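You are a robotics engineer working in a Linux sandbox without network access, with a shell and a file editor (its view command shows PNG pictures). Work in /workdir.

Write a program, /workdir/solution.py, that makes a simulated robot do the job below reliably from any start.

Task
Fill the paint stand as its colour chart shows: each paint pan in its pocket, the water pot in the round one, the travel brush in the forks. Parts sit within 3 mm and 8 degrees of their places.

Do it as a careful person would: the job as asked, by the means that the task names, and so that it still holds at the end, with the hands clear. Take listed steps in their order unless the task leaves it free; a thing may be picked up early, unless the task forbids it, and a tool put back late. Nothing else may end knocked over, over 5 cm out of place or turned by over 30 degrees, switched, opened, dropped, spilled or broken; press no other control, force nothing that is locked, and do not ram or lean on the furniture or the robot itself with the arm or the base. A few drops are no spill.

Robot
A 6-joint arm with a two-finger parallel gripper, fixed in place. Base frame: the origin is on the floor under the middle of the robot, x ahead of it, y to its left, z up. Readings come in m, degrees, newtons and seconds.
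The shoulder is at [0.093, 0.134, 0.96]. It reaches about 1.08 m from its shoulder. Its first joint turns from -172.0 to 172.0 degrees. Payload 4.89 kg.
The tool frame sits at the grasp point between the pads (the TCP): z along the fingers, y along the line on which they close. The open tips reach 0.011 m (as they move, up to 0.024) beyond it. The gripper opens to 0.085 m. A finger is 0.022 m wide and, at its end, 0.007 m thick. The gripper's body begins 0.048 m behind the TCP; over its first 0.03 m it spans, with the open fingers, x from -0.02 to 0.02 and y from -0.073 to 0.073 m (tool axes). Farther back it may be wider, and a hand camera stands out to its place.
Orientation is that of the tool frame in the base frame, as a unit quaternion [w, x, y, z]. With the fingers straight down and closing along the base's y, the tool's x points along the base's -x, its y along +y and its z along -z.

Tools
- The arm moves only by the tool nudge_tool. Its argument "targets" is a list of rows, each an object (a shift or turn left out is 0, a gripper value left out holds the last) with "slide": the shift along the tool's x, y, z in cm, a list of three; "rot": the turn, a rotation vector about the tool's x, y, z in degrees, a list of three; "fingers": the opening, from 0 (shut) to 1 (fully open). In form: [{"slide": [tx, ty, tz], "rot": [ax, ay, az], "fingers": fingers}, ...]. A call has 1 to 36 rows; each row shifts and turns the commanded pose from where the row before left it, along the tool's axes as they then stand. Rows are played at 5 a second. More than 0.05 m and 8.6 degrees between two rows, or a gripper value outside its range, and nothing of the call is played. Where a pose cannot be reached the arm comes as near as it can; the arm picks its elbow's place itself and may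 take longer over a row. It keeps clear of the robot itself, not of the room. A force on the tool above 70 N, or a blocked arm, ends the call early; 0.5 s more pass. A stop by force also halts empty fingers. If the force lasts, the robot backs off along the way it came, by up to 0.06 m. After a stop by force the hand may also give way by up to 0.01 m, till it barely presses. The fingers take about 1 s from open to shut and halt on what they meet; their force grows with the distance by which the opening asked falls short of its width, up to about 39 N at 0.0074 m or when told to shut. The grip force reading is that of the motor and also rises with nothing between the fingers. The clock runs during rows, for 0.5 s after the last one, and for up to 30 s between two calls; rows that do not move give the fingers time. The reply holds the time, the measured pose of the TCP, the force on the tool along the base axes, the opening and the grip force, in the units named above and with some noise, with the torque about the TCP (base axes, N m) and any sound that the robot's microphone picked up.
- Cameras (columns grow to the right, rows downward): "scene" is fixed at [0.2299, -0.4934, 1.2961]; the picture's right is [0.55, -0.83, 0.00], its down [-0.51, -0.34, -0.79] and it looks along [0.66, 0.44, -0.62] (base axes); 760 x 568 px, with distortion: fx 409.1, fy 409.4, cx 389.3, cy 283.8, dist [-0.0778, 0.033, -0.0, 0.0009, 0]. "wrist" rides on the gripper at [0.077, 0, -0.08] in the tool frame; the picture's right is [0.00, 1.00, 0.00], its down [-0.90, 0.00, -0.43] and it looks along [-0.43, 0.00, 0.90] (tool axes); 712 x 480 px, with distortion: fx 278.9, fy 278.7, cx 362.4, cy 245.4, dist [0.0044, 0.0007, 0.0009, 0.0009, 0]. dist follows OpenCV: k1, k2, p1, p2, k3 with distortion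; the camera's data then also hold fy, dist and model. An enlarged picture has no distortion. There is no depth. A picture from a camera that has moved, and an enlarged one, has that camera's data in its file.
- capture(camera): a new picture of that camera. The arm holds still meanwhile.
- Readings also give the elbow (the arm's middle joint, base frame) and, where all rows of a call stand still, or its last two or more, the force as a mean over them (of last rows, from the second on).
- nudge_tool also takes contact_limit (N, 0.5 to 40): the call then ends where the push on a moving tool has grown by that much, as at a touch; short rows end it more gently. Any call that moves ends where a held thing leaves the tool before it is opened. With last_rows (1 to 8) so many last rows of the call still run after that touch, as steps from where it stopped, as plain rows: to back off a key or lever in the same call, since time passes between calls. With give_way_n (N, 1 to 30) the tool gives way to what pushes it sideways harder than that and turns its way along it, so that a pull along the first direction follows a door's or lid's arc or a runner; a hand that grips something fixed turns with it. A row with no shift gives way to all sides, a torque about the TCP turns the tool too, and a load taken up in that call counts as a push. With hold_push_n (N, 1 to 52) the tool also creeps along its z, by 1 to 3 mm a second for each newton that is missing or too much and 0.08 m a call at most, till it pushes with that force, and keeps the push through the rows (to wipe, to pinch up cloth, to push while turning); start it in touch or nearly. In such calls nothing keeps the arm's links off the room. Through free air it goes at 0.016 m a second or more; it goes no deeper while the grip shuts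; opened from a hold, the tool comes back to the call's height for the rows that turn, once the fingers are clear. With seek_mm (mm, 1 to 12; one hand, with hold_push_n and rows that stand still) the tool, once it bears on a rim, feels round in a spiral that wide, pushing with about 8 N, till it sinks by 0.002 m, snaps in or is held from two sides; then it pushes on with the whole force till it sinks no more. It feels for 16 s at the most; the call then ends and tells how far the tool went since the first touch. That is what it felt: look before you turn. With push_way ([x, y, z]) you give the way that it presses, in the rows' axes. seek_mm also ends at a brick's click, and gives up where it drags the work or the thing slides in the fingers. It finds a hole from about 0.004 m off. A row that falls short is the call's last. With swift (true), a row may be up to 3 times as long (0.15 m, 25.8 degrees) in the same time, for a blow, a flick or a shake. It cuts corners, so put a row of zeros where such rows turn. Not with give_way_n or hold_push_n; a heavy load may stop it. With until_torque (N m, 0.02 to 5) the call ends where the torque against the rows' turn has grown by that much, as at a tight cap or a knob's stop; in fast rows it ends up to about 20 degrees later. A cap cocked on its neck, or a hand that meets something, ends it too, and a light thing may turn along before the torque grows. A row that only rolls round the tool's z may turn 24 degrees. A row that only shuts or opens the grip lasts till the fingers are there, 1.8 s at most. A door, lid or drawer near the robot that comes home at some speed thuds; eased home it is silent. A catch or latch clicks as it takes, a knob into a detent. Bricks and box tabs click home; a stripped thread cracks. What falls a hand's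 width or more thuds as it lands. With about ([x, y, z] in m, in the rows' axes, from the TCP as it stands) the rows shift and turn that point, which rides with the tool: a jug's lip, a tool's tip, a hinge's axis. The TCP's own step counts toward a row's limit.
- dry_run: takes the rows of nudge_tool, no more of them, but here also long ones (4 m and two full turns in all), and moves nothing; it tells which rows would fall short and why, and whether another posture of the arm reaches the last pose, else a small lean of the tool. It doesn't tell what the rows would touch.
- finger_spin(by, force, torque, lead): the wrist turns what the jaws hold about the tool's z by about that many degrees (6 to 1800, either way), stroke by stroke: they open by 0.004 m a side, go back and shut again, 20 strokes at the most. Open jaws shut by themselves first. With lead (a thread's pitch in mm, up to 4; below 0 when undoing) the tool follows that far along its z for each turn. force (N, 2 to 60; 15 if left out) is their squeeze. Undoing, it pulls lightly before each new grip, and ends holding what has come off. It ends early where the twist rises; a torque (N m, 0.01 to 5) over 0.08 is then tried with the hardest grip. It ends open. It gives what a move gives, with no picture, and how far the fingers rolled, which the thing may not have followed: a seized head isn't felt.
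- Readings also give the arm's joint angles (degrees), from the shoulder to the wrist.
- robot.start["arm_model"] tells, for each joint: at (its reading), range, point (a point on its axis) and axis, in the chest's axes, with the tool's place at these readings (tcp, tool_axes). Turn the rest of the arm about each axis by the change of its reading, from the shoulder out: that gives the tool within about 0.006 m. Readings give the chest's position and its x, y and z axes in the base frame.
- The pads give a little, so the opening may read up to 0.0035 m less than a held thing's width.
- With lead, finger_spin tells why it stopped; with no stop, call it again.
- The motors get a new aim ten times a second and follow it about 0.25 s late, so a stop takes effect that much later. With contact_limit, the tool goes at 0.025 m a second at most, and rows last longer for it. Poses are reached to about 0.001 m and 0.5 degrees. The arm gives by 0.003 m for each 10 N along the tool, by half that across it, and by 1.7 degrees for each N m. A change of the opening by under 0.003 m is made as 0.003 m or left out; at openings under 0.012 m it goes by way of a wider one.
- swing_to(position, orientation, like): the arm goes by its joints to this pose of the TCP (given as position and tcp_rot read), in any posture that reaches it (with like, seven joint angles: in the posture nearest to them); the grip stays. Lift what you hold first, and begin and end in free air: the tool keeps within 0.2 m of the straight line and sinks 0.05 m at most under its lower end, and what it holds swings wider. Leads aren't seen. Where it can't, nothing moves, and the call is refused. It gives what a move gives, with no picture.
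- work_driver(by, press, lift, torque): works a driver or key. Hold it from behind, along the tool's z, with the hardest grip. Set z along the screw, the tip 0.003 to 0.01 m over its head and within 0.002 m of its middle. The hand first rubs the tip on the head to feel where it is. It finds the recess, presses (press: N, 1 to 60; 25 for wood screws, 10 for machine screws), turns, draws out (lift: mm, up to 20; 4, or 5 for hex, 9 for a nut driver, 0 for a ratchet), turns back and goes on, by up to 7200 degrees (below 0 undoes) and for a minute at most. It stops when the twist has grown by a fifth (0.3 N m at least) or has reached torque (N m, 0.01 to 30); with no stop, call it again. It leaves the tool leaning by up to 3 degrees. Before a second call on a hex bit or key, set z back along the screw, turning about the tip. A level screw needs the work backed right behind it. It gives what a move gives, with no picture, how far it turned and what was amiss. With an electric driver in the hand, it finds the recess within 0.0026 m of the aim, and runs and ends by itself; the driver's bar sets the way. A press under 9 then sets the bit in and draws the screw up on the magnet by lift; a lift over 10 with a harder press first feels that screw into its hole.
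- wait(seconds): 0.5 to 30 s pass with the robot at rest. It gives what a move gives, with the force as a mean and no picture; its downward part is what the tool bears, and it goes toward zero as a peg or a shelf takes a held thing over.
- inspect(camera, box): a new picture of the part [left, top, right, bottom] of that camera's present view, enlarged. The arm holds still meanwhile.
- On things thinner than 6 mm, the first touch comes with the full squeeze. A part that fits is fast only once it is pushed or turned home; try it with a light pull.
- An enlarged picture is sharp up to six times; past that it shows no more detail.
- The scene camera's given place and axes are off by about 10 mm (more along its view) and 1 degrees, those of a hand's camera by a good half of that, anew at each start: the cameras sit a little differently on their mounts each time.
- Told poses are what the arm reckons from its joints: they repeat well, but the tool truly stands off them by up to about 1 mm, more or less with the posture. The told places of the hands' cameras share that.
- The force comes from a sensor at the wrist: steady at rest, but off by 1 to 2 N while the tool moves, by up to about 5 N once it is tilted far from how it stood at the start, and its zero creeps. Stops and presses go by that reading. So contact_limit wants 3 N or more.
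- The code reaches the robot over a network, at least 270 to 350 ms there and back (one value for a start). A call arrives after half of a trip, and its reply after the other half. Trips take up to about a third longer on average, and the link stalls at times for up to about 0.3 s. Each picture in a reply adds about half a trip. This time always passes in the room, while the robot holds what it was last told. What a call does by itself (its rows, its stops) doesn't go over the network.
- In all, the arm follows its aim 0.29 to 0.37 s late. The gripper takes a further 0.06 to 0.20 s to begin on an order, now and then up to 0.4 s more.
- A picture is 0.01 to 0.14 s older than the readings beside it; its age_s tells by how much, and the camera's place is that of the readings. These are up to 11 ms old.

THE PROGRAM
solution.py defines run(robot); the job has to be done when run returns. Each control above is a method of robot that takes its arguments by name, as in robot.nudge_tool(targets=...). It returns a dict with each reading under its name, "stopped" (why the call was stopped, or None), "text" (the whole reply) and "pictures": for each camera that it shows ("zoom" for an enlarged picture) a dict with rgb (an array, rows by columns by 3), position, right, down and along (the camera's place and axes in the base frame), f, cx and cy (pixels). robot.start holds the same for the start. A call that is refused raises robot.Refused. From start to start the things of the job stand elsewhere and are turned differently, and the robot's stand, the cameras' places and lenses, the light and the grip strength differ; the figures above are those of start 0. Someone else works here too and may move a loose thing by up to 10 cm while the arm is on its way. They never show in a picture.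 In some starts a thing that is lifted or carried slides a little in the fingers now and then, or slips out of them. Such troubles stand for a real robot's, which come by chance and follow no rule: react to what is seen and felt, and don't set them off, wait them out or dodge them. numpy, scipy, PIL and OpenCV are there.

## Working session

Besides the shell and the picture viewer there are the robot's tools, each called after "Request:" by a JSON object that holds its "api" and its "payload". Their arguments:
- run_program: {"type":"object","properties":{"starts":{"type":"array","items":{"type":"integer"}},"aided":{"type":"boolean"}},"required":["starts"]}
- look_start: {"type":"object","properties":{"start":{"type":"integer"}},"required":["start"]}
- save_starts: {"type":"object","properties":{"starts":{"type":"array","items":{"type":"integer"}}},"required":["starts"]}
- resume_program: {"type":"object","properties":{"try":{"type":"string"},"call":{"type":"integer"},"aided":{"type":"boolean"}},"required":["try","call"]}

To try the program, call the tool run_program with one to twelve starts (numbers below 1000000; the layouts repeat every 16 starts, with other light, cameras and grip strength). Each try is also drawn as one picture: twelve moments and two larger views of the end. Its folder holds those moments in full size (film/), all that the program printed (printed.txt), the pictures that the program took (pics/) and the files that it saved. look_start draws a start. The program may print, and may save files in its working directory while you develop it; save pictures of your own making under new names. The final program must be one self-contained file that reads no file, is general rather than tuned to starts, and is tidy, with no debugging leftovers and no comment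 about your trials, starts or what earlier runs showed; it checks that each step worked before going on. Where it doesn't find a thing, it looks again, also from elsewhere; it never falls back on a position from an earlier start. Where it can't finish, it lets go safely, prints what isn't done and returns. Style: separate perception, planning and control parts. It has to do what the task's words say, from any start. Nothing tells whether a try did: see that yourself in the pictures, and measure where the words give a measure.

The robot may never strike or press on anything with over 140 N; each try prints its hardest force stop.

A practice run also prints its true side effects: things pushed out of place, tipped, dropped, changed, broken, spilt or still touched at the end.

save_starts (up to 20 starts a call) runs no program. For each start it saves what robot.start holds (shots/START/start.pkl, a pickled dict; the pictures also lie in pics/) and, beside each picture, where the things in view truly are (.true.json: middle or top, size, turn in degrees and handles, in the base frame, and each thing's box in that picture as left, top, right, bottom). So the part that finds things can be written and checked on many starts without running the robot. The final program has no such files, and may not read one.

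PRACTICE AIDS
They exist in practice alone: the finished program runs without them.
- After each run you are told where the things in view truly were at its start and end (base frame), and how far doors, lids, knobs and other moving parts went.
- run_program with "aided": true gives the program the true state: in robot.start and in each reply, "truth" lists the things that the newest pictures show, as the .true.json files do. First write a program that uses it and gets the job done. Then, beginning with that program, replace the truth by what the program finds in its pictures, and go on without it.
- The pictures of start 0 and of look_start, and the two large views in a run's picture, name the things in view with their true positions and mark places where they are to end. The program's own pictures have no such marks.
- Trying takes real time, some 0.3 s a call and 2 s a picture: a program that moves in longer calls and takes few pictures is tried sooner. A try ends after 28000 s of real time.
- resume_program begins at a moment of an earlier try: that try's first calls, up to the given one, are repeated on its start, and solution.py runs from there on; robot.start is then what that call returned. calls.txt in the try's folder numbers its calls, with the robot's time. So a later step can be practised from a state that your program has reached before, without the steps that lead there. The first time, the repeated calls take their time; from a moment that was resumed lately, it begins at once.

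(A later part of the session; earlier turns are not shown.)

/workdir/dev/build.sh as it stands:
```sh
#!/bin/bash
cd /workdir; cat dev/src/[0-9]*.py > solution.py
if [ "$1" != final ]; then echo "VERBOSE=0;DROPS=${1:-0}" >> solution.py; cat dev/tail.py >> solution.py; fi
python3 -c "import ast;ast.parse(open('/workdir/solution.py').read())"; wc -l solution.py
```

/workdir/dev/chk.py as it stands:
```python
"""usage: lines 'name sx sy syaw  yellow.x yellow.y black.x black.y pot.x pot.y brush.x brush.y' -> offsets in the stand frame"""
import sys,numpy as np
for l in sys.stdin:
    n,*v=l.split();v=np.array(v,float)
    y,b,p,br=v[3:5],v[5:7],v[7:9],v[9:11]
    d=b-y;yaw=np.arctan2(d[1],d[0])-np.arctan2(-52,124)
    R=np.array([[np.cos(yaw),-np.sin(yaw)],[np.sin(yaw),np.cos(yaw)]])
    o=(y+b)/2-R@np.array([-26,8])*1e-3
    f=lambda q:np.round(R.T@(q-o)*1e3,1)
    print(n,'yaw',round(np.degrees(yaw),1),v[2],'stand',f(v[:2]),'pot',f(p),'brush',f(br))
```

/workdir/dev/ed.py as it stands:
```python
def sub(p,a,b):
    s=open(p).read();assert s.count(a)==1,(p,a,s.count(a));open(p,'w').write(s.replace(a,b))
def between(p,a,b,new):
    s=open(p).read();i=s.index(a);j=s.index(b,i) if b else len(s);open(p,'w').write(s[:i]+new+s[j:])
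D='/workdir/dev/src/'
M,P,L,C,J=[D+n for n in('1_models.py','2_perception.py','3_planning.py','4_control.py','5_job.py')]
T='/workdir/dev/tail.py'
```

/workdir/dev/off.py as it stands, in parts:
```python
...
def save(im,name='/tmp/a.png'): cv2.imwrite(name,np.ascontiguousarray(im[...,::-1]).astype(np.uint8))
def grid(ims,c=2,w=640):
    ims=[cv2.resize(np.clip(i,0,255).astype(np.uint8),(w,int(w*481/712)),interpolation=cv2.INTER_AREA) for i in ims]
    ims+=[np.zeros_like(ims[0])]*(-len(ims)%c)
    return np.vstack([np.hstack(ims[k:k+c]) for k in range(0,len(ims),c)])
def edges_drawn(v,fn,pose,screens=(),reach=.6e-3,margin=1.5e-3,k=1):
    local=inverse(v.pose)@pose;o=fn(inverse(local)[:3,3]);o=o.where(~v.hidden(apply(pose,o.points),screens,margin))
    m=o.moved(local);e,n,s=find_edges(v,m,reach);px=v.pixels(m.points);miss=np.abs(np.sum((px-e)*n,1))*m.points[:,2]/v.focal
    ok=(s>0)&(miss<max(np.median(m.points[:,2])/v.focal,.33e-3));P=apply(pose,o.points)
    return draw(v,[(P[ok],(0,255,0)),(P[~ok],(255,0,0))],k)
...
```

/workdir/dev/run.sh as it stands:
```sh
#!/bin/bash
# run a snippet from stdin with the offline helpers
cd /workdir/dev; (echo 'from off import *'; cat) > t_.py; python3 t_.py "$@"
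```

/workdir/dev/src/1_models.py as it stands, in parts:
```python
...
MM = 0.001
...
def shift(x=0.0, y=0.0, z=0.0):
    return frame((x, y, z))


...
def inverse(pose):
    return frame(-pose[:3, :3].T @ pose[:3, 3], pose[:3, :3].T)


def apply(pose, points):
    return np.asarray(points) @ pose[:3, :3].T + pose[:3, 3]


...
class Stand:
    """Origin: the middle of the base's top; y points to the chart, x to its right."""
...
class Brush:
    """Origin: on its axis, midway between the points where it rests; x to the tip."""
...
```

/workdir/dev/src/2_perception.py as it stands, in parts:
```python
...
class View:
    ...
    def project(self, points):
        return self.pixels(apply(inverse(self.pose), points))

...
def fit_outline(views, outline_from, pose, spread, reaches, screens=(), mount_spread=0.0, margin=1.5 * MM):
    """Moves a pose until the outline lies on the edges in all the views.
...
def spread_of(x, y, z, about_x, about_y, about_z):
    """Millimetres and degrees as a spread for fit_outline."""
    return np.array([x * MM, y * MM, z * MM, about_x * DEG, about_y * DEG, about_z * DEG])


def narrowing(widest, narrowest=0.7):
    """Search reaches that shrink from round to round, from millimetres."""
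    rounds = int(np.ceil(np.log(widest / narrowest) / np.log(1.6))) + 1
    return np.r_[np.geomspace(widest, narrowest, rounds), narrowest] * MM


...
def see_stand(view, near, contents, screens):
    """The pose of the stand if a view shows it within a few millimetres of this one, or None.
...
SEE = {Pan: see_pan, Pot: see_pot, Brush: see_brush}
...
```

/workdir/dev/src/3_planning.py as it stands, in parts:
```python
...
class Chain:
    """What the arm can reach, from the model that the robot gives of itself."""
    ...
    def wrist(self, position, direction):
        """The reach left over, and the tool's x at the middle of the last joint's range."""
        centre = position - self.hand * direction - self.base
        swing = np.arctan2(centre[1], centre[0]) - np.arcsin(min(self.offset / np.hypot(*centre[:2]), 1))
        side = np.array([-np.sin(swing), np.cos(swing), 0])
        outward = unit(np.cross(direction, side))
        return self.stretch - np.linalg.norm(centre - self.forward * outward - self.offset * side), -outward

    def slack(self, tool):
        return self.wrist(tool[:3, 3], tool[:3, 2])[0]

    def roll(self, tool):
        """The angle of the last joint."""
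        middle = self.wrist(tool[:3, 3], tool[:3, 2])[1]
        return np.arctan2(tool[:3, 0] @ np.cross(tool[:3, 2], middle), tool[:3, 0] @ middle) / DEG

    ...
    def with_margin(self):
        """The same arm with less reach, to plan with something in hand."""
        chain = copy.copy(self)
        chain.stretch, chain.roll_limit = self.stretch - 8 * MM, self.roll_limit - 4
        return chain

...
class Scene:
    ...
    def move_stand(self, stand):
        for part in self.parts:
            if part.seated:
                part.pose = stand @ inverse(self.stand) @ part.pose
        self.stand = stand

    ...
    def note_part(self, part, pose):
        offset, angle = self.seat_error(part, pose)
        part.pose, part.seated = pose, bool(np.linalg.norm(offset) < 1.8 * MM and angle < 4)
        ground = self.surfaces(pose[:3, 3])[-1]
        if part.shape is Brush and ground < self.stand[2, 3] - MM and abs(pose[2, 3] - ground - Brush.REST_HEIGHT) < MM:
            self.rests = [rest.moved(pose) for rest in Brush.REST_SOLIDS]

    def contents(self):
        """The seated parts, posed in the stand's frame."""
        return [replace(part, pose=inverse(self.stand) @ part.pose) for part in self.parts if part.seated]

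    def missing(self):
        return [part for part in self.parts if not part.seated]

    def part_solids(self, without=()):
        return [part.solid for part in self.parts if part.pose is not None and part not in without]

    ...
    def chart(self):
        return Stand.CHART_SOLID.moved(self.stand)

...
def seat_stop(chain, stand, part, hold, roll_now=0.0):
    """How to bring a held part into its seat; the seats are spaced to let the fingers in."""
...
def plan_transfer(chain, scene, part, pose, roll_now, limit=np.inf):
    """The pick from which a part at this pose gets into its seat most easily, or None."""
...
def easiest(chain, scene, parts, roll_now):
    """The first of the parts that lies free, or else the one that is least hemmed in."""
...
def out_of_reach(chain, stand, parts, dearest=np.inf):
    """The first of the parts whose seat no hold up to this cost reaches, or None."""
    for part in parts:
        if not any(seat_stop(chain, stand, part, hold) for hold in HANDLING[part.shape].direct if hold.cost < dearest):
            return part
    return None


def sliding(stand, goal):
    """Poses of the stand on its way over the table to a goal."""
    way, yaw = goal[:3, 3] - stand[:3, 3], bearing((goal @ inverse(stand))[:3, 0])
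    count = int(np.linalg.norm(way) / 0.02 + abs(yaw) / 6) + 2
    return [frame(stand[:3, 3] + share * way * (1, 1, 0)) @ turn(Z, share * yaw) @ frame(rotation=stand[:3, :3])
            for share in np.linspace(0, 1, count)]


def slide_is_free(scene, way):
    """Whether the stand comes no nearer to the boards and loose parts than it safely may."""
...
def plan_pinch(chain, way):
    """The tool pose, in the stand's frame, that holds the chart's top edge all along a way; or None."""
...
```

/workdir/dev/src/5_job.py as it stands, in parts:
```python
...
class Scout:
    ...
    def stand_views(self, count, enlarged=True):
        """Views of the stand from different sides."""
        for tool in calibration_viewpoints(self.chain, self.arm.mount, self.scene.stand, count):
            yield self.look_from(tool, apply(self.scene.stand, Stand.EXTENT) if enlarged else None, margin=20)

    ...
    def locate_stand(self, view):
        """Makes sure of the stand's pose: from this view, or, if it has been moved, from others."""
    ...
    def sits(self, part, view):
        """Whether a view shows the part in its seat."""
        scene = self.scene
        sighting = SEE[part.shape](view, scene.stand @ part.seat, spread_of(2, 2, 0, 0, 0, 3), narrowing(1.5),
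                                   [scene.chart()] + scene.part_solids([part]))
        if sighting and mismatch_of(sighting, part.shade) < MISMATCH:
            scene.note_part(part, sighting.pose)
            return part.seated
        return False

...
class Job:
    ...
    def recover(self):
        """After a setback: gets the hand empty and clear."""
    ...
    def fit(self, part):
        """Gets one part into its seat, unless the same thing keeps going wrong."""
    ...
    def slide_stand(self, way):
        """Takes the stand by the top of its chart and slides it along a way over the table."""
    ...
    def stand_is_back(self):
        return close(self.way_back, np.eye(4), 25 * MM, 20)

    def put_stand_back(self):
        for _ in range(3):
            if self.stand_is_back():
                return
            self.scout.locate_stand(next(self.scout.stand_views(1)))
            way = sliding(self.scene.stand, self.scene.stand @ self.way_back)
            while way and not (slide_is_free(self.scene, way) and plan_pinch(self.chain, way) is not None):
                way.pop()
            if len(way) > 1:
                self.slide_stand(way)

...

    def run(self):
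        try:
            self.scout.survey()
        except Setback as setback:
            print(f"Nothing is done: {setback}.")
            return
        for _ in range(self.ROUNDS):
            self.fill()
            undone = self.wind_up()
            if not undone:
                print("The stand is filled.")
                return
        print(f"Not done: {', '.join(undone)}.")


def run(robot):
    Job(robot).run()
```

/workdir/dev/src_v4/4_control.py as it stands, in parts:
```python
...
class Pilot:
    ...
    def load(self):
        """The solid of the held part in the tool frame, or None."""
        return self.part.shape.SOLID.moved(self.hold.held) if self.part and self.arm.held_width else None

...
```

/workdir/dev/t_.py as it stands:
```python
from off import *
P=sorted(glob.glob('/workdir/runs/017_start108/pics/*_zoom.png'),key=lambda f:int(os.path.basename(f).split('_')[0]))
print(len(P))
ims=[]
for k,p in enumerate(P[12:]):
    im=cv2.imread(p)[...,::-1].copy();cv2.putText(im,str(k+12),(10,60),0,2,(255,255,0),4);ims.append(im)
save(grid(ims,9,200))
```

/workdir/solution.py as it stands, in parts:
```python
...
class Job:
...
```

```bash
cd /workdir; sed -n '/^def see_resting/,$p' dev/src/2_perception.py; dev/run.sh <<'E'
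L,view,scene=load('020_start122')
ims=[]
for i in (96,97,99,100):
    v=view(i);sc=scene(min(i+1,len(L)-1));pose=sc.stand@Stand.BRUSH_SEAT
    sup=[(x,round(fit_outline([v],Brush.outline,pose@shift(x=x*MM),spread_of(2,2,0,0,0,3),narrowing(1.5),[sc.chart()]).support,2)) for x in range(-4,11,2)]
    print(i,sup)
    im=edges_drawn(v,Brush.outline,pose,k=2);c=(v.project(apply(pose,.019*X))*2).astype(int)
    im=cv2.getRectSubPix(im,(712,481),(float(c[0]),float(c[1])));ims.append(im)
save(grid(ims,2,712))
E
```

```text
def see_resting(view, shape, near, rest_heights, screens):
    """A sighting of an upright part at about this pose, or None.

    Its size tells its distance only roughly; of rest_heights(pose), the heights
    at which it could rest at that place, the nearest is taken if it is near."""
    sighting = SEE[shape](view, near, spread_of(9, 9, 15, 0, 0, 8), narrowing(2.5, 0.8), screens)
    if sighting:
        ray = apply(sighting.pose, shape.PATTERN_HEIGHT * Z) - view.eye
        shares = [(rest - sighting.pose[2, 3]) / ray[2] for rest in rest_heights(sighting.pose)]
        share = min(shares, key=abs)
        if abs(share) < 0.055:
            sighting.pose = frame(share * ray) @ sighting.pose
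    return sighting


def find_parts(view, shape, height, rest_heights, screens, around=None, radius=0.3):
    """Sightings of upright parts of one shape whose origin lies at about this height."""
    plan = PlanView(view, height + shape.PATTERN_HEIGHT, 1 * MM, around, radius)
    allowed = shape is not Brush or like_handle(cv2.blur(plan.image, (3, 3)))
    sightings = []
    for pose in plan.search(shape.PATTERN, shape.YAW_RANGE, 24 if shape is Pan else 4, allowed):
        sighting = see_resting(view, shape, raised(pose, -shape.PATTERN_HEIGHT), rest_heights, screens)
        if sighting and all(distance(sighting.pose, other.pose) > 12 * MM for other in sightings):
            sightings.append(sighting)
    return sightings


# --- parts that have fallen, and may lie in any way --------------------------

def fit_freely(views, shape, poses, screens):
    """The best fit from several first guesses: of the brush by its edges, of a white part by its silhouette."""
    spin = {Pan: (15, 15, 15), Pot: (15, 15, 0), Brush: (0, 15, 15)}[shape]
    fits = [fit_outline(views, shape.outline if shape is Brush else shape.silhouette, pose,
                        spread_of(6, 6, 6, *spin), narrowing(4, 1.5), screens, margin=0.0) for pose in poses]
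    return max(fits, key=lambda fit: fit.contrast * np.sqrt(fit.seen))


def white_spots(view, table, screens, paints):
    """Points near which a view shows something white that is not known, the stoutest first.

    screens: the known things that have white on them. paints: their parts that are not white."""
    plan = PlanView(view, table, 1.5 * MM)
    white = (whiteness(plan.image) > WHITE) & (plan.image.max(axis=-1) > 90) & plan.seen
    points = plan.points[white]
    white[white] = ~view.hidden(points, screens, 3 * MM) | (view.hidden(points, paints, 0.0) & ~view.hidden(points))
    depth = cv2.distanceTransform(white.astype(np.uint8), cv2.DIST_L2, 3) * plan.cell
    count, labels = cv2.connectedComponents((depth > 2 * MM).astype(np.uint8))
    spots = sorted((labels == k for k in range(1, count)), key=lambda spot: -depth[spot].max())
    return [view.ground_at(view.project(plan.points[spot]), table + 18 * MM).mean(axis=0)
            for spot in spots if 20 < spot.sum() * (plan.cell / MM) ** 2 < 2500]


def white_shapes(view):
    """How surely each pixel of a colourless view lies within something white, from 0 to 1."""
    layers = [(view.image[..., 0] > 255 * level).astype(np.uint8) for level in WHITE + np.array([-0.13, -0.07, 0])]
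    for layer in layers:
        cv2.drawContours(layer, cv2.findContours(layer, cv2.RETR_EXTERNAL, cv2.CHAIN_APPROX_SIMPLE)[0], -1, 1, -1)
    return np.mean(layers, axis=0, dtype=np.float32)


def white_guesses(views, shape, near, screens, count=12):
    """The poses near a point at which a part's silhouettes best match what is white in all the views."""
    space = near + np.stack(np.meshgrid(*[np.arange(-24, 25, 2) * MM] * 3), axis=-1).reshape(-1, 3)
    for solid in screens:
        space = space[solid.distance(space) > 2 * MM]
    attitudes = [turn(Z, yaw) @ attitude @ inverse(shape.SOLID.pose)
                 for yaw in range(0, 180, 15) for attitude in shape.ATTITUDES]
    skin, scores = shape.SOLID.skin(5 * MM), np.zeros((len(attitudes), len(space)))
    for view in views:
        scale = np.linalg.norm(near - view.eye) / view.focal / (0.7 * MM)
        white = cv2.resize(white_shapes(view), None, fx=scale, fy=scale, interpolation=cv2.INTER_AREA)
        column, row = np.clip(scale * view.project(space), 0, np.array(white.shape[::-1]) - 1).astype(int).T
        for score, attitude in zip(scores, attitudes):
            hull = scale * (view.project(near + apply(attitude, skin)) - view.project(near)) + 45
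            inside = cv2.fillConvexPoly(np.zeros((91, 91), np.float32), cv2.convexHull(np.int32(hull.round())), 1)
            border = cv2.dilate(inside, np.ones((9, 9))) - inside
            score += cv2.filter2D(white, -1, inside / inside.sum() - border / border.sum())[row, column]
    best = np.argsort(-scores.max(axis=1, initial=0))[:count]
    return [frame(space[scores[k].argmax()]) @ attitudes[k] for k in best
            if scores[k].max(initial=0) > 0.2 * len(views)]


def right_way_up(views, shape, pose, chart):
    """A sighting at this pose or turned over, whichever has the paint or the bore where the views show it.

    It has a shade if the paint lies open to one of the views. chart: the shades of all paints."""
    middle = shape.SOLID.pose
    sightings = [Sighting(pose, 1.0), Sighting(pose @ middle @ turn(Y, 180) @ inverse(middle), 1.0)]
    votes = 0.0
    for view, (side, sighting) in itertools.product(views, zip((1, -1), sightings)):
        top = sighting.pose @ shift(z=shape.HEIGHT)
        facing = unit(apply(inverse(top), view.eye))[2]
        if facing > 0.25 and shape is Pan:
            body = view.sample(view.project(shape.SOLID.moved(pose).skin(3 * MM)))
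            seen = view.colour(patch(top, 9 * MM, 16 * MM)) / np.percentile(body.min(axis=1), 90)
            blank = np.linalg.norm(tone(seen) - (np.clip(tone(seen)[0], 0.45, 1), 0, 0))
            votes += side * facing * (blank - np.linalg.norm(tone(seen) - tone(chart), axis=1).min())
            sighting.shade = seen if facing > 0.7 else sighting.shade
        elif facing > 0.25:
            bore = Outline.circle(Pot.BORE, LIGHTER).moved(inverse(view.pose) @ top)
            votes += side * facing * (np.mean(find_edges(view, bore, MM)[2] > 4) - 0.4)
    return sightings[int(votes < 0)]


def see_fallen_white(views, shape, near, chart, screens, table):
    """A sighting of a pan or the pot that lies near a point, out of views from several sides; or None."""
    plain = [view.colourless() for view in views]
    guesses = white_guesses(plain, shape, near, screens)
    if not guesses:
        return None
    fit = fit_freely(plain, shape, guesses, screens)
    body = shape.SOLID.moved(fit.pose)
    has_room = (body.skin(3 * MM)[:, 2].min() > table - 3 * MM
                and all(solid.distance(body.pose[None, :3, 3])[0] > 0 for solid in screens))
    lies_squarely = np.abs(fit.pose[2, :3]).max() > np.cos(8 * DEG)
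    convincing = fit.support > (0.6 if lies_squarely else 0.76) and fit.seen > 0.4
    return right_way_up(views, shape, fit.pose, chart) if has_room and convincing else None


def see_fallen_brush(views, near, eye, screens):
    """The same for the brush, which was seen from an eye at about this pose."""
    fit = fit_freely(views, Brush, [frame(depth * MM * unit(near[:3, 3] - eye)) @ near @ turn(Y, tilt)
                                    for depth in range(-28, 29, 7) for tilt in (0, -10, 10, -20, 20)], screens)
    suits = any(brush_colours_suit(view, fit.pose, screens) for view in views)
    return Sighting(fit.pose, fit.support) if suits and fit.support > 0.65 and fit.seen > 0.4 else None


# --- parts between the fingers -----------------------------------------------

def see_in_hand(view, shape, expected):
    """The pose of a held part, which may have slid or pivoted between the pads; or None."""
    upright = inverse(frame(expected[:3, 3], view.tool[:3, :3])) @ expected

    def fit_from(start, spread, reaches, **options):
        outline = shape.outline if shape is not Pan else partial(
            Pan.held_outline, paint_colour(view, start @ upright), **options)
        return fit_outline([view], lambda eye: outline(apply(inverse(upright), eye)).moved(upright), start,
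                           spread, reaches, margin=0.0)

    as_taken = expected @ inverse(upright)
    best = fit_from(as_taken, spread_of(2, 1, 0.8, 0.3, 1, 0.7), narrowing(2, 0.8))
    if best.support < 0.88 or shape is Brush:
        slid = [as_taken @ shift(x, 0, z) @ turn(Y, pitch) for x, z, pitch
                in itertools.product(np.arange(-shape.SLIDE, shape.SLIDE + MM, 3 * MM), (0, 4 * MM), (0, -10, 10))]
        rival = max((fit_from(start, spread_of(4, 1, 3, 0.5, 10, 1), narrowing(3, 0.8)) for start in slid),
                    key=lambda fit: fit.contrast * (fit.seen > 0.3))
        best = rival if rival.contrast > best.contrast + 0.04 else best
    if best.support < 0.6:
        return None
    if shape is Pan:
        fine = fit_from(best.pose, spread_of(2, 1, 1.5, 0.3, 2, 0.5), narrowing(1, 0.5), near_end_only=True)
        best = fine if fine.support > 0.85 else best
    return best.pose @ upright
96 [(-4, np.float64(0.72)), (-2, np.float64(0.9)), (0, np.float64(0.9)), (2, np.float64(0.89)), (4, np.float64(0.76)), (6, np.float64(0.65)), (8, np.float64(0.66)), (10, np.float64(0.64))]
97 [(-4, np.float64(0.62)), (-2, np.float64(0.62)), (0, np.float64(0.84)), (2, np.float64(0.79)), (4, np.float64(0.65)), (6, np.float64(0.62)), (8, np.float64(0.58)), (10, np.float64(0.6))]
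99 [(-4, np.float64(0.55)), (-2, np.float64(0.57)), (0, np.float64(0.6)), (2, np.float64(0.65)), (4, np.float64(0.85)), (6, np.float64(0.85)), (8, np.float64(0.83)), (10, np.float64(0.68))]
100 [(-4, np.float64(0.56)), (-2, np.float64(0.6)), (0, np.float64(0.6)), (2, np.float64(0.65)), (4, np.float64(0.65)), (6, np.float64(0.85)), (8, np.float64(0.79)), (10, np.float64(0.67))]
```

View /tmp/a.png

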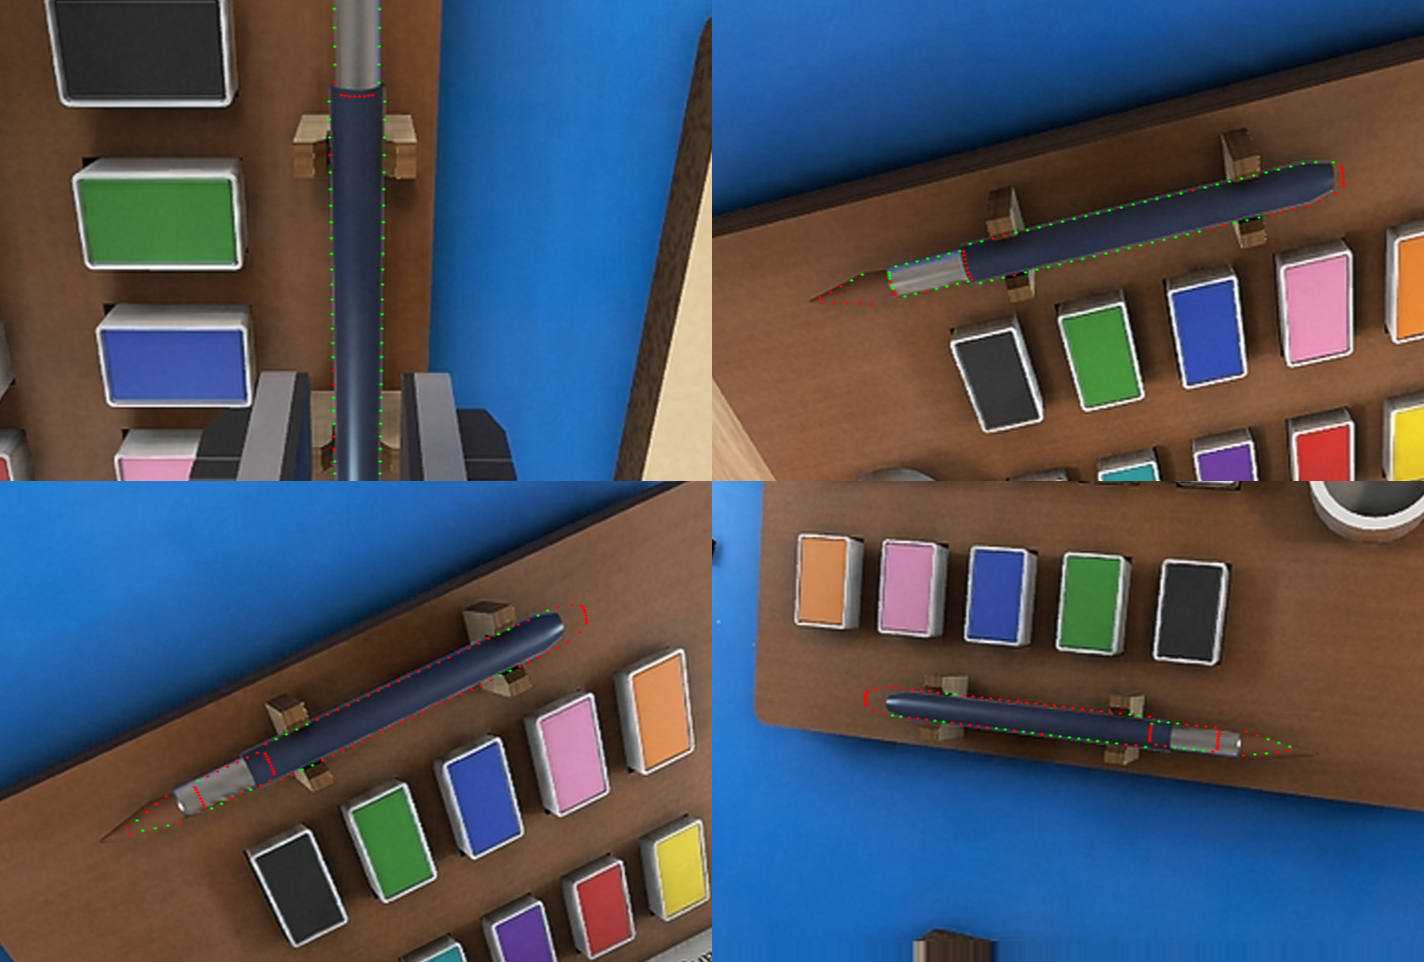

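```bash
cd /workdir; python3 - <<'E'
import json,glob
f=glob.glob('/workdir/shots/0/pics/*wrist.true.json')+glob.glob('/workdir/start0/pics/*.json')
print(f)
d=json.load(open(f[0]))
for t in (d if isinstance(d,list) else d.get('things',d)):
    if 'brush' in str(t)[:60] or 'stand' in str(t)[:60]: print(json.dumps(t)[:900])
E
```

```text
['/workdir/shots/0/pics/000_wrist.true.json', '/workdir/start0/pics/000_wrist.json', '/workdir/start0/pics/000_scene.json']
{"name": "paint stand", "centre": [0.832, -0.072, 0.813], "size": [0.236, 0.168, 0.127], "yaw": 20.0, "tilt": 0, "foot_top_z": [0.75, 0.877], "box": [238, 264, 385, 424]}
{"name": "travel brush", "centre": [0.87, -0.301, 0.782], "size": [0.134, 0.009, 0.009], "yaw": -91.0, "tilt": 6, "foot_top_z": [0.778, 0.787], "box": [147, 353, 202, 359]}
```

View /workdir/start0/pics/000_wrist.png

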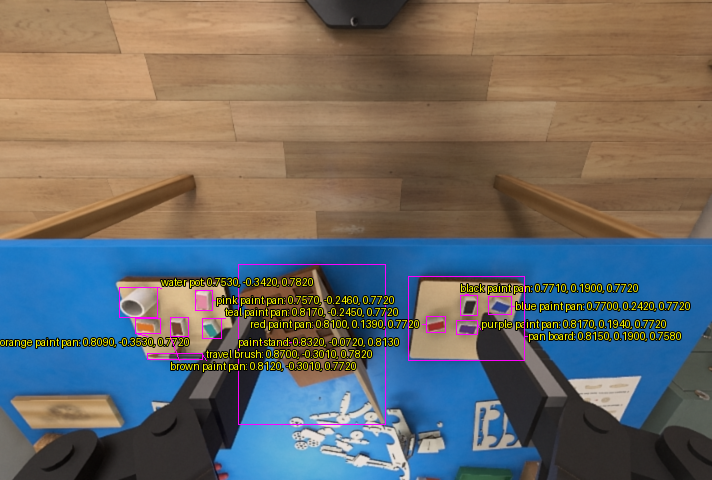

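```bash
cd /workdir; cat > /tmp/e.py <<'E'
from ed import *
sub(P,'''def see_resting(view,''','''def see_at_seat(view, shape, seat, screens):
    """A sighting of a part at its seat, or None. The brush is sought all along the forks, in which it can slide."""
    slides = sorted(np.arange(-shape.SLIDE, shape.SLIDE + MM, 3 * MM), key=abs) if shape is Brush else [0]
    sightings = [SEE[shape](view, seat @ shift(x=slide), spread_of(2, 2, 0, 0, 0, 3), narrowing(1.5), screens)
                 for slide in slides]
    return max(filter(None, sightings), key=lambda sighting: sighting.support, default=None)


def see_resting(view,''')
sub(J,'''        sighting = SEE[part.shape](view, scene.stand @ part.seat, spread_of(2, 2, 0, 0, 0, 3), narrowing(1.5),
                                   [scene.chart()] + scene.part_solids([part]))
''','''        sighting = see_at_seat(view, part.shape, scene.stand @ part.seat, [scene.chart()] + scene.part_solids([part]))
''')
between(J,'    def put_stand_back(self):','    def run(self):','''    def slide_stand_back(self):
        """Slides the stand towards where it stood, as far as the way is free."""
        self.scout.locate_stand(next(self.scout.stand_views(1)))
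        way = sliding(self.scene.stand, self.scene.stand @ self.way_back)
        while way and not (slide_is_free(self.scene, way) and plan_pinch(self.chain, way) is not None):
            way.pop()
        if len(way) > 1:
            self.slide_stand(way)

    def put_stand_back(self):
        for _ in range(3):
            if not self.stand_is_back():
                self.attempt(self.slide_stand_back)

    # --- all of it -----------------------------------------------------------

    def attempt(self, step):
        """Takes a step with the stand. Returns whether it went without a setback."""
        try:
            step()
            return True
        except Setback as setback:
            print(f"Setback with the stand: {setback}.")
            self.recover()
            return False

    def fill(self):
        """Tries each missing part once: the pans, then the pot, then the brush.

        The brush lies loose in its forks, so the stand goes back before it wherever the reach allows."""
        scene, tried = self.scene, []
        while waiting := [part for part in scene.missing() if part not in tried]:
            waiting = [part for part in waiting if part.shape is waiting[0].shape]
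            part = easiest(self.chain, scene, waiting, self.pilot.roll())
            home = scene.stand @ self.way_back
            if part.shape is Brush and not out_of_reach(self.chain.with_margin(), home, scene.missing()):
                self.put_stand_back()
            self.fit(part)
            tried.append(part)

    def wind_up(self):
        """Puts the stand back and looks it over from clear above. Returns what is not done."""
        self.put_stand_back()
        undone = [] if self.stand_is_back() else ["sliding the stand back"]
        undone += [] if self.attempt(self.scout.check_seats) else ["the last check"]
        return [part.name for part in self.scene.missing()] + undone

''')
E
cd dev; PYTHONPATH=. python3 /tmp/e.py; cd ..; dev/run.sh <<'E'
import re
runs=[os.path.dirname(f).split('/')[-1] for f in sorted(glob.glob('/workdir/runs/*/log.pkl'))]
runs=[r for r in runs if glob.glob(f'/workdir/runs/{r}/pics/*_zoom.png')][-36:]
for r in runs:
    try: L,view,scene=load(r)
    except Exception as e: print(r,'skip',e);continue
    txt=open(f'/workdir/runs/{r}/log.txt').read()
    m=re.findall(r'v(\d+) sits the travel brush',txt)
    if not m: continue
    i0=int(m[0]);out=[]
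    for i in sorted({i0,*range(max(i0,len(L)-3),len(L))}):
        v=view(i);sc=scene(min(i+1,len(L)-1));b=sc.parts[11]
        st=see_stand(v,sc.stand,sc.contents(),[])
        if st is None: continue
        t=time.time();s=see_at_seat(v,Brush,st@b.seat,[sc.chart()]+sc.part_solids([b]))
        out.append((i,None) if s is None else (i,round(float((inverse(st@b.seat)@s.pose)[0,3])*1e3,1),round(float(s.support),2)))
    print(r,out,round(time.time()-t,1))
E
```

```text
014_start35 [(70, -0.2, 0.89), (71, -0.1, 0.8)] 0.4
014_start37 [(79, 0.2, 0.88), (80, 0.2, 0.87)] 0.4
014_start38 [(73, 0.2, 0.85), (74, 0.2, 0.75)] 0.4
014_start39 [(68, -0.4, 0.85), (69, -0.2, 0.78)] 0.4
014_start40 [(69, -1.8, 0.84), (70, 0.2, 0.76)] 0.4
014_start41 [(103, 0.7, 0.88), (104, 0.3, 0.88)] 0.4
014_start42 [(76, 0.7, 0.88), (78, 5.9, 0.86), (79, 5.9, 0.84)] 0.4
014_start43 [(73, -1.4, 0.84), (74, 0.2, 0.8)] 0.3
014_start45 [(73, 0.1, 0.89), (74, 0.5, 0.76)] 0.4
014_start46 [(69, -1.0, 0.89), (70, 0.1, 0.78)] 0.3
014_start47 [(68, -0.3, 0.8), (69, -0.1, 0.71)] 0.3
015_start33 [(207, 0.0, 0.88), (317, 1.1, 0.64), (318, 0.1, 0.77)] 0.3
015_start34 [(135, -1.7, 0.84), (136, -1.3, 0.87)] 0.3
015_start36 [(189, -1.1, 0.87), (325, -0.7, 0.79)] 0.3
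015_start44 [(149, -2.0, 0.84), (238, -1.7, 0.84)] 0.3
016_start33 [(121, -0.3, 0.85), (122, 0.2, 0.73)] 0.4
016_start36 [(218, -2.2, 0.75), (291, -1.6, 0.86)] 0.3
016_start49 [(138, 0.1, 0.83), (139, -1.3, 0.84)] 0.3
016_start55 [(132, -0.2, 0.86), (133, -0.4, 0.84)] 0.3
016_start59 [(226, -1.5, 0.85), (227, -0.7, 0.84)] 0.3
016_start62 [(121, -0.5, 0.89), (122, -1.0, 0.82), (123, -0.5, 0.89), (124, -1.5, 0.85)] 0.3
018_start106 [(73, 0.2, 0.9), (90, None), (91, 2.6, 0.9), (92, 0.6, 0.89)] 0.3
019_start106 [(73, -0.1, 0.91), (76, -0.8, 0.9), (77, -0.8, 0.85)] 0.4
019_start108 [(73, -0.1, 0.89), (74, -0.7, 0.86)] 0.3
020_start112 [(68, -1.7, 0.88), (69, -1.4, 0.89)] 0.4
020_start113 [(68, 0.3, 0.91), (69, 0.1, 0.81)] 0.4
020_start114 [(72, -2.0, 0.9), (73, -2.0, 0.85)] 0.3
020_start115 [(75, 0.0, 0.91), (76, 0.0, 0.88)] 0.4
020_start122 [(96, 1.0, 0.89), (99, 5.6, 0.85), (100, 5.7, 0.84)] 0.4
020_start124 [(77, -0.7, 0.85), (78, -1.3, 0.87)] 0.3
020_start125 [(71, -0.3, 0.91), (72, -0.6, 0.74), (73, -0.8, 0.9)] 0.3
020_start126 [(70, 0.1, 0.89), (71, 0.1, 0.93)] 0.4
020_start127 [(69, -0.6, 0.78), (70, -0.8, 0.84)] 0.3
020_start132 [(79, -1.4, 0.85), (80, -0.9, 0.81)] 0.4
020_start133 [(78, 0.2, 0.88), (79, -0.1, 0.85)] 0.4
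020_start138 [(81, -0.3, 0.87), (84, -0.3, 0.88), (85, -0.5, 0.87)] 0.3
```

Request:
{"api": "save_starts", "payload": {"starts": [106,122,138,154,170,186,202,218,234,250]}}

```text
shots/106: start.pkl, pics/000_scene.true.json, pics/000_wrist.true.json
shots/122: start.pkl, pics/000_scene.true.json, pics/000_wrist.true.json
shots/138: start.pkl, pics/000_scene.true.json, pics/000_wrist.true.json
shots/154: start.pkl, pics/000_scene.true.json, pics/000_wrist.true.json
shots/170: start.pkl, pics/000_scene.true.json, pics/000_wrist.true.json
shots/186: start.pkl, pics/000_scene.true.json, pics/000_wrist.true.json
shots/202: start.pkl, pics/000_scene.true.json, pics/000_wrist.true.json
shots/218: start.pkl, pics/000_scene.true.json, pics/000_wrist.true.json
shots/234: start.pkl, pics/000_scene.true.json, pics/000_wrist.true.json
shots/250: start.pkl, pics/000_scene.true.json, pics/000_wrist.true.json
```

```bash
cd /workdir; cat > /tmp/e.py <<'E'
from ed import *
sub(L,'''        part.pose, part.seated = pose, bool(np.linalg.norm(offset) < 1.8 * MM and angle < 4)
''','''        leeway = (2.3 if part.shape is Brush else 1.8) * MM
        part.pose, part.seated = pose, bool(np.linalg.norm(offset) < leeway and angle < 4)
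''')
E
cd dev; PYTHONPATH=. python3 /tmp/e.py; cd ..; dev/run.sh <<'E'
L,view,scene=load('020_start138')
home=next(e['scene']['stand'] for e in L if e['scene'] and e['scene']['parts'][0]['shade'] is not None)
i=max(i for i,e in enumerate(L) if e['scene'] and e['scene']['parts'][11]['pose'] is not None and not e['scene']['parts'][11]['seated'])
for s in [10,106, 122, 138, 154, 170, 186, 202, 218, 234, 250]:
    ch=Chain(pickle.load(open(f'/workdir/shots/{s}/start.pkl','rb')))
    sc=scene(i);sc.move_stand(home);b=sc.parts[11]
    o=out_of_reach(ch.with_margin(),home,[b]);p=plan_transfer(ch,sc,b,b.pose,0)
    st=p and seat_stop(ch,home,b,p.hold)
    print(s,np.round(ch.base,3),o is None,p and (round(p.hold.cost,1),round(p.cost,1),st.roll,round(ch.slack(st.tool)*1e3)))
E
```

```text
10 [ 0.06 -0.    0.96] True (0.0, np.float64(2.0), 0, 11)
106 [0.06 0.   0.96] True (0.0, np.float64(2.0), 0, 11)
122 [0.06 0.   0.96] True (0.0, np.float64(2.0), 0, 11)
138 [ 0.06 -0.    0.96] True (0.0, np.float64(2.0), 0, 11)
154 [0.06 0.   0.96] True (0.0, np.float64(2.0), 0, 11)
170 [ 0.06 -0.    0.96] True (0.0, np.float64(2.0), 0, 11)
186 [0.06 0.   0.96] True (0.0, np.float64(2.0), 0, 11)
202 [0.06 0.   0.96] True (0.0, np.float64(2.0), 0, 11)
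218 [0.06 0.   0.96] True (0.0, np.float64(2.0), 0, 11)
234 [0.06 0.   0.96] True (0.0, np.float64(2.0), 0, 11)
250 [ 0.06 -0.    0.96] True (0.0, np.float64(2.0), 0, 11)
```

```bash
cd /workdir; dev/build.sh 0; cat >> solution.py <<'E'
_psb=Job.put_stand_back
Job.put_stand_back=lambda s:None if _tb.extract_stack()[-2].name=='fill' else _psb(s)
E
```

```text
2315 solution.py
```

Request:
{"api": "run_program", "payload": {"starts": [122,42]}}

```text
start 122: the program ran to its end; ended at 881 s after 321 calls; force stops 0; side effects: none; picture: runs/022_start122/film.png
truly, at the start (base frame, m): paint stand middle [0.959, -0.048, 0.813], turned -178.0 degrees; yellow paint pan middle [0.927, 0.246, 0.772], turned -87.0 degrees; orange paint pan middle [0.895, -0.354, 0.772], turned -8.0 degrees; red paint pan middle [0.872, 0.141, 0.772], turned 5.0 degrees; pink paint pan middle [0.838, -0.25, 0.772], turned -98.0 degrees; purple paint pan middle [0.944, 0.2, 0.772], turned -65.0 degrees; blue paint pan middle [0.874, 0.245, 0.772], turned -20.0 degrees; teal paint pan middle [0.898, -0.246, 0.772], turned -73.0 degrees; green paint pan middle [0.968, 0.141, 0.772], turned -65.0 degrees; brown paint pan middle [0.896, -0.302, 0.772], turned -93.0 degrees; black paint pan middle [0.914, 0.163, 0.772], turned -89.0 degrees; water pot middle [0.839, -0.346, 0.782], turned -88.0 degrees; travel brush middle [0.954, -0.299, 0.782], turned -88.0 degrees
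truly, at the end (base frame, m): paint stand middle [0.958, -0.045, 0.813], turned -176.0 degrees; yellow paint pan middle [1.048, -0.06, 0.77], turned 4.0 degrees; orange paint pan middle [1.043, -0.007, 0.77], turned 4.0 degrees; red paint pan middle [1.017, -0.062, 0.77], turned 4.0 degrees; pink paint pan middle [1.012, -0.009, 0.77], turned 3.0 degrees; purple paint pan middle [0.986, -0.064, 0.77], turned -176.0 degrees; blue paint pan middle [0.982, -0.011, 0.77], turned 3.0 degrees; teal paint pan middle [0.955, -0.066, 0.77], turned 4.0 degrees; green paint pan middle [0.951, -0.013, 0.77], turned 4.0 degrees; brown paint pan middle [0.924, -0.068, 0.77], turned 4.0 degrees; black paint pan middle [0.92, -0.015, 0.77], turned -176.0 degrees; water pot middle [0.875, -0.06, 0.78], turned -68.0 degrees; travel brush middle [0.947, 0.023, 0.785], turned -176.0 degrees; pan board middle [0.92, 0.195, 0.758], turned -90.0 degrees; front bumper middle [1.143, -0.023, 0.751], turned -12.0 degrees; wood chip middle [1.128, -0.076, 0.751], turned -102.0 degrees
seated 12 real s 862 pics 104

start 42: the program ran to its end; ended at 841 s after 307 calls; force stops 0; side effects: none; picture: runs/022_start42/film.png
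truly, at the start (base frame, m): paint stand middle [0.959, -0.048, 0.813], turned -178.0 degrees; yellow paint pan middle [0.927, 0.246, 0.772], turned -88.0 degrees; orange paint pan middle [0.895, -0.354, 0.772], turned -8.0 degrees; red paint pan middle [0.872, 0.141, 0.772], turned 5.0 degrees; pink paint pan middle [0.838, -0.25, 0.772], turned -98.0 degrees; purple paint pan middle [0.944, 0.2, 0.772], turned -65.0 degrees; blue paint pan middle [0.874, 0.245, 0.772], turned -20.0 degrees; teal paint pan middle [0.898, -0.246, 0.772], turned -73.0 degrees; green paint pan middle [0.968, 0.141, 0.772], turned -65.0 degrees; brown paint pan middle [0.896, -0.302, 0.772], turned -93.0 degrees; black paint pan middle [0.914, 0.163, 0.772], turned -89.0 degrees; water pot middle [0.839, -0.346, 0.782], turned -88.0 degrees; travel brush middle [0.954, -0.299, 0.782], turned -88.0 degrees
truly, at the end (base frame, m): paint stand middle [0.955, -0.045, 0.813], turned -177.0 degrees; yellow paint pan middle [1.045, -0.06, 0.77], turned -177.0 degrees; orange paint pan middle [1.041, -0.008, 0.77], turned 3.0 degrees; red paint pan middle [1.014, -0.061, 0.77], turned 3.0 degrees; pink paint pan middle [1.01, -0.009, 0.77], turned 3.0 degrees; purple paint pan middle [0.983, -0.063, 0.77], turned -177.0 degrees; blue paint pan middle [0.979, -0.011, 0.77], turned 3.0 degrees; teal paint pan middle [0.952, -0.066, 0.77], turned 3.0 degrees; green paint pan middle [0.948, -0.013, 0.77], turned 3.0 degrees; brown paint pan middle [0.921, -0.068, 0.77], turned 3.0 degrees; black paint pan middle [0.917, -0.015, 0.77], turned -177.0 degrees; water pot middle [0.872, -0.06, 0.78], turned -60.0 degrees; travel brush middle [0.945, 0.023, 0.785], turned -176.0 degrees; pan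 board middle [0.92, 0.195, 0.758], turned -90.0 degrees; front bumper middle [1.143, -0.023, 0.751], turned -12.0 degrees; wood chip middle [1.128, -0.077, 0.751], turned -102.0 degrees
seated 12 real s 892 pics 105
```

```bash
cd /workdir; python3 dev/chk.py <<'E'
122 .958 -.045 -176 1.048 -.06 .92 -.015 .875 -.06 .947 .023
42 .955 -.045 -177 1.045 -.06 .917 -.015 .872 -.06 .945 .023
E
for s in 122 42; do echo == $s; grep -n 'Setback\|slid' runs/022_start$s/log.txt | cut -c1-150; tail -22 runs/022_start$s/log.txt | cut -c1-160; done
```

```text
122 yaw 183.4 -176.0 stand [ 0.4 14. ] pot [84.1 24. ] brush [  7.4 -54.6]
42 yaw 183.4 -177.0 stand [ 0.4 14. ] pot [84.1 24. ] brush [  6.4 -54.5]
== 122
6:[35] ! slid from [958.9, -32.5, 770.0] yaw -177.5 tilt 0.1 goal [878.9, -12.5, 770.0] yaw -177.5 tilt 0.1 got [878.8, -12.5, 769.8] yaw -177.2 tilt 
19:Setback with pan 1 of the back row: it slipped out of the fingers.
120:[288] ! slid from [879.3, -12.6, 770.3] yaw -177.2 tilt 0.2 goal [959.4, -32.3, 770.3] yaw -177.2 tilt 0.2 got [957.3, -30.8, 770.3] yaw -175.8 ti
[277]   v88 track locate_stand True sup 0.90 seen 1.00 [0.09, 0.79, -0.07] [-0.0, 0.0, 0.04]
[280]   v89 track locate_stand True sup 0.87 seen 0.91 [1.5, 0.16, -0.26] [0.09, -0.05, 0.26]
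[288]   v90 track locate_stand True sup 0.88 seen 1.00 [2.06, -1.51, -0.04] [0.08, -0.03, 1.43]
[288] ! slid from [879.3, -12.6, 770.3] yaw -177.2 tilt 0.2 goal [959.4, -32.3, 770.3] yaw -177.2 tilt 0.2 got [957.3, -30.8, 770.3] yaw -175.8 tilt 0.1
[290]   v91 track locate_stand True sup 0.78 seen 1.00 [-0.0, -0.14, 0.23] [0.09, -0.03, -0.13]
[290] ! v91 sits the travel brush [8.8, -0.0, 0.0] 0.3 False sup 0.39 seen 1.00
[292]   v92 track locate_stand True sup 0.98 seen 0.95 [0.44, 0.31, -0.06] [0.03, 0.08, -0.05]
[292] ! v92 sits the travel brush [8.8, 0.2, 0.0] 0.1 False sup 0.35 seen 1.00
[294]   v93 track locate_stand True sup 0.98 seen 1.00 [-0.26, -0.11, -0.24] [-0.01, -0.07, 0.1]
[294] ! v93 sits the travel brush [8.6, -0.2, 0.0] 0.1 False sup 0.30 seen 1.00
[296]   v94 track sweep True sup 0.96 seen 0.61 [0.21, -0.72, 0.28] [0.03, -0.04, -0.07]
[302] ! v97 examined the travel brush [938.0, 24.0, 787.0] -> ([939.1, 23.9, 786.9], -176, 0) []
[302] t=828.3 the travel brush [958.0, 25.3, 786.9] yaw -176.0 tilt 0.0 direct True hold 9/0.0 roll 0 open 19 cost 0.2
[305] t=840.4 the travel brush [957.7, 24.7, 786.9] yaw -176.1 tilt 0.0 direct True hold 9/0.0 roll 0 open 19 cost 0.0
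[310]   v99 track locate_stand True sup 0.95 seen 0.64 [-0.88, -0.12, -0.36] [-0.08, -0.01, 0.14]
[312]   v100 in hand [-0.82, 0.5, 0.57] [-0.0, -0.0, -0.5]
[313]   v101 track locate_stand True sup 0.98 seen 0.52 [0.63, -0.3, 0.08] [-0.01, 0.05, -0.09]
[315]   left -0.09 - 0 [0.8, 0.6, 1.4] False
[318]   v102 track place True sup 0.98 seen 0.47 [-0.24, -0.12, 0.22] [0.07, 0.01, -0.01]
[318]   v102 sits the travel brush [0.2, 0.2, 0.0] 0.3 True sup 0.43 seen 1.00
[321]   v103 track locate_stand True sup 0.93 seen 0.99 [0.45, 0.49, 0.13] [0.03, -0.05, 0.02]
The stand is filled.
== 42
5:[35] ! slid from [958.2, -32.9, 768.9] yaw -176.9 tilt 0.5 goal [878.2, -12.9, 768.9] yaw 178.1 tilt 0.5 got [877.9, -13.1, 769.0] yaw 178.9 tilt 0.
77:Setback with pan 4 of the front row: the fingers did not close on it.
118:[271] ! slid from [878.6, -10.9, 769.7] yaw 177.9 tilt 0.4 goal [958.5, -31.1, 769.7] yaw -177.1 tilt 0.4 got [954.0, -31.6, 769.6] yaw -175.4 til
[271]   v89 track locate_stand True sup 0.88 seen 1.00 [4.58, 0.21, -0.09] [0.09, -0.0, 1.68]
[271] ! slid from [878.6, -10.9, 769.7] yaw 177.9 tilt 0.4 goal [958.5, -31.1, 769.7] yaw -177.1 tilt 0.4 got [954.0, -31.6, 769.6] yaw -175.4 tilt 0.3
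[273]   v90 track locate_stand True sup 0.78 seen 1.00 [0.3, -0.18, 0.05] [0.08, 0.01, 0.08]
[273] ! v90 sits the travel brush [9.0, -0.4, 0.0] 0.7 False sup 0.35 seen 1.00
[275]   v91 track locate_stand True sup 0.90 seen 0.95 [0.28, -0.05, -0.1] [0.06, 0.24, -0.21]
[275] ! v91 sits the travel brush [9.3, 0.3, -0.0] 0.2 False sup 0.37 seen 1.00
[277]   v92 track locate_stand True sup 0.96 seen 1.00 [-0.69, 0.29, -0.2] [0.01, -0.14, 0.15]
[277] ! v92 sits the travel brush [9.0, -0.5, 0.0] 0.3 False sup 0.29 seen 1.00
[279]   v93 track sweep True sup 0.94 seen 0.56 [-0.44, -1.91, 0.01] [-0.03, 0.01, 0.08]
[285] ! v96 examined the travel brush [935.0, 24.0, 786.0] -> ([936.3, 22.7, 785.9], -175, 0) []
[285] t=779.3 the travel brush [955.2, 24.2, 785.9] yaw -175.4 tilt 0.0 direct True hold 9/0.0 roll 0 open 19 cost 0.2
[288] t=791.4 the travel brush [955.5, 25.0, 785.9] yaw -175.7 tilt 0.0 direct True hold 9/0.0 roll 0 open 19 cost 0.0
[293]   v98 track locate_stand True sup 0.96 seen 0.59 [-2.09, 0.23, 0.14] [0.01, 0.07, 0.13]
[295]   v99 in hand [-0.39, 0.91, 1.19] [0.0, 1.3, -0.9]
[296]   v100 track locate_stand True sup 0.94 seen 0.47 [0.69, 0.21, -0.07] [0.01, 0.01, 0.08]
[298]   v101 in hand [-0.04, -0.02, 0.08] [0.0, -0.1, -0.0]
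[299]   v102 track locate_stand True sup 0.97 seen 0.46 [0.22, -0.32, 0.04] [0.02, 0.02, 0.03]
[301]   left -0.05 - 0 [1.3, 0.4, 1.5] False
[304]   v103 track place True sup 0.97 seen 0.44 [-0.12, 0.03, 0.07] [0.04, 0.0, -0.04]
[304]   v103 sits the travel brush [-0.2, -0.1, 0.0] 0.3 True sup 0.41 seen 0.79
[307]   v104 track locate_stand True sup 0.89 seen 0.99 [2.31, 1.01, -0.13] [0.05, -0.11, -0.06]
The stand is filled.
```

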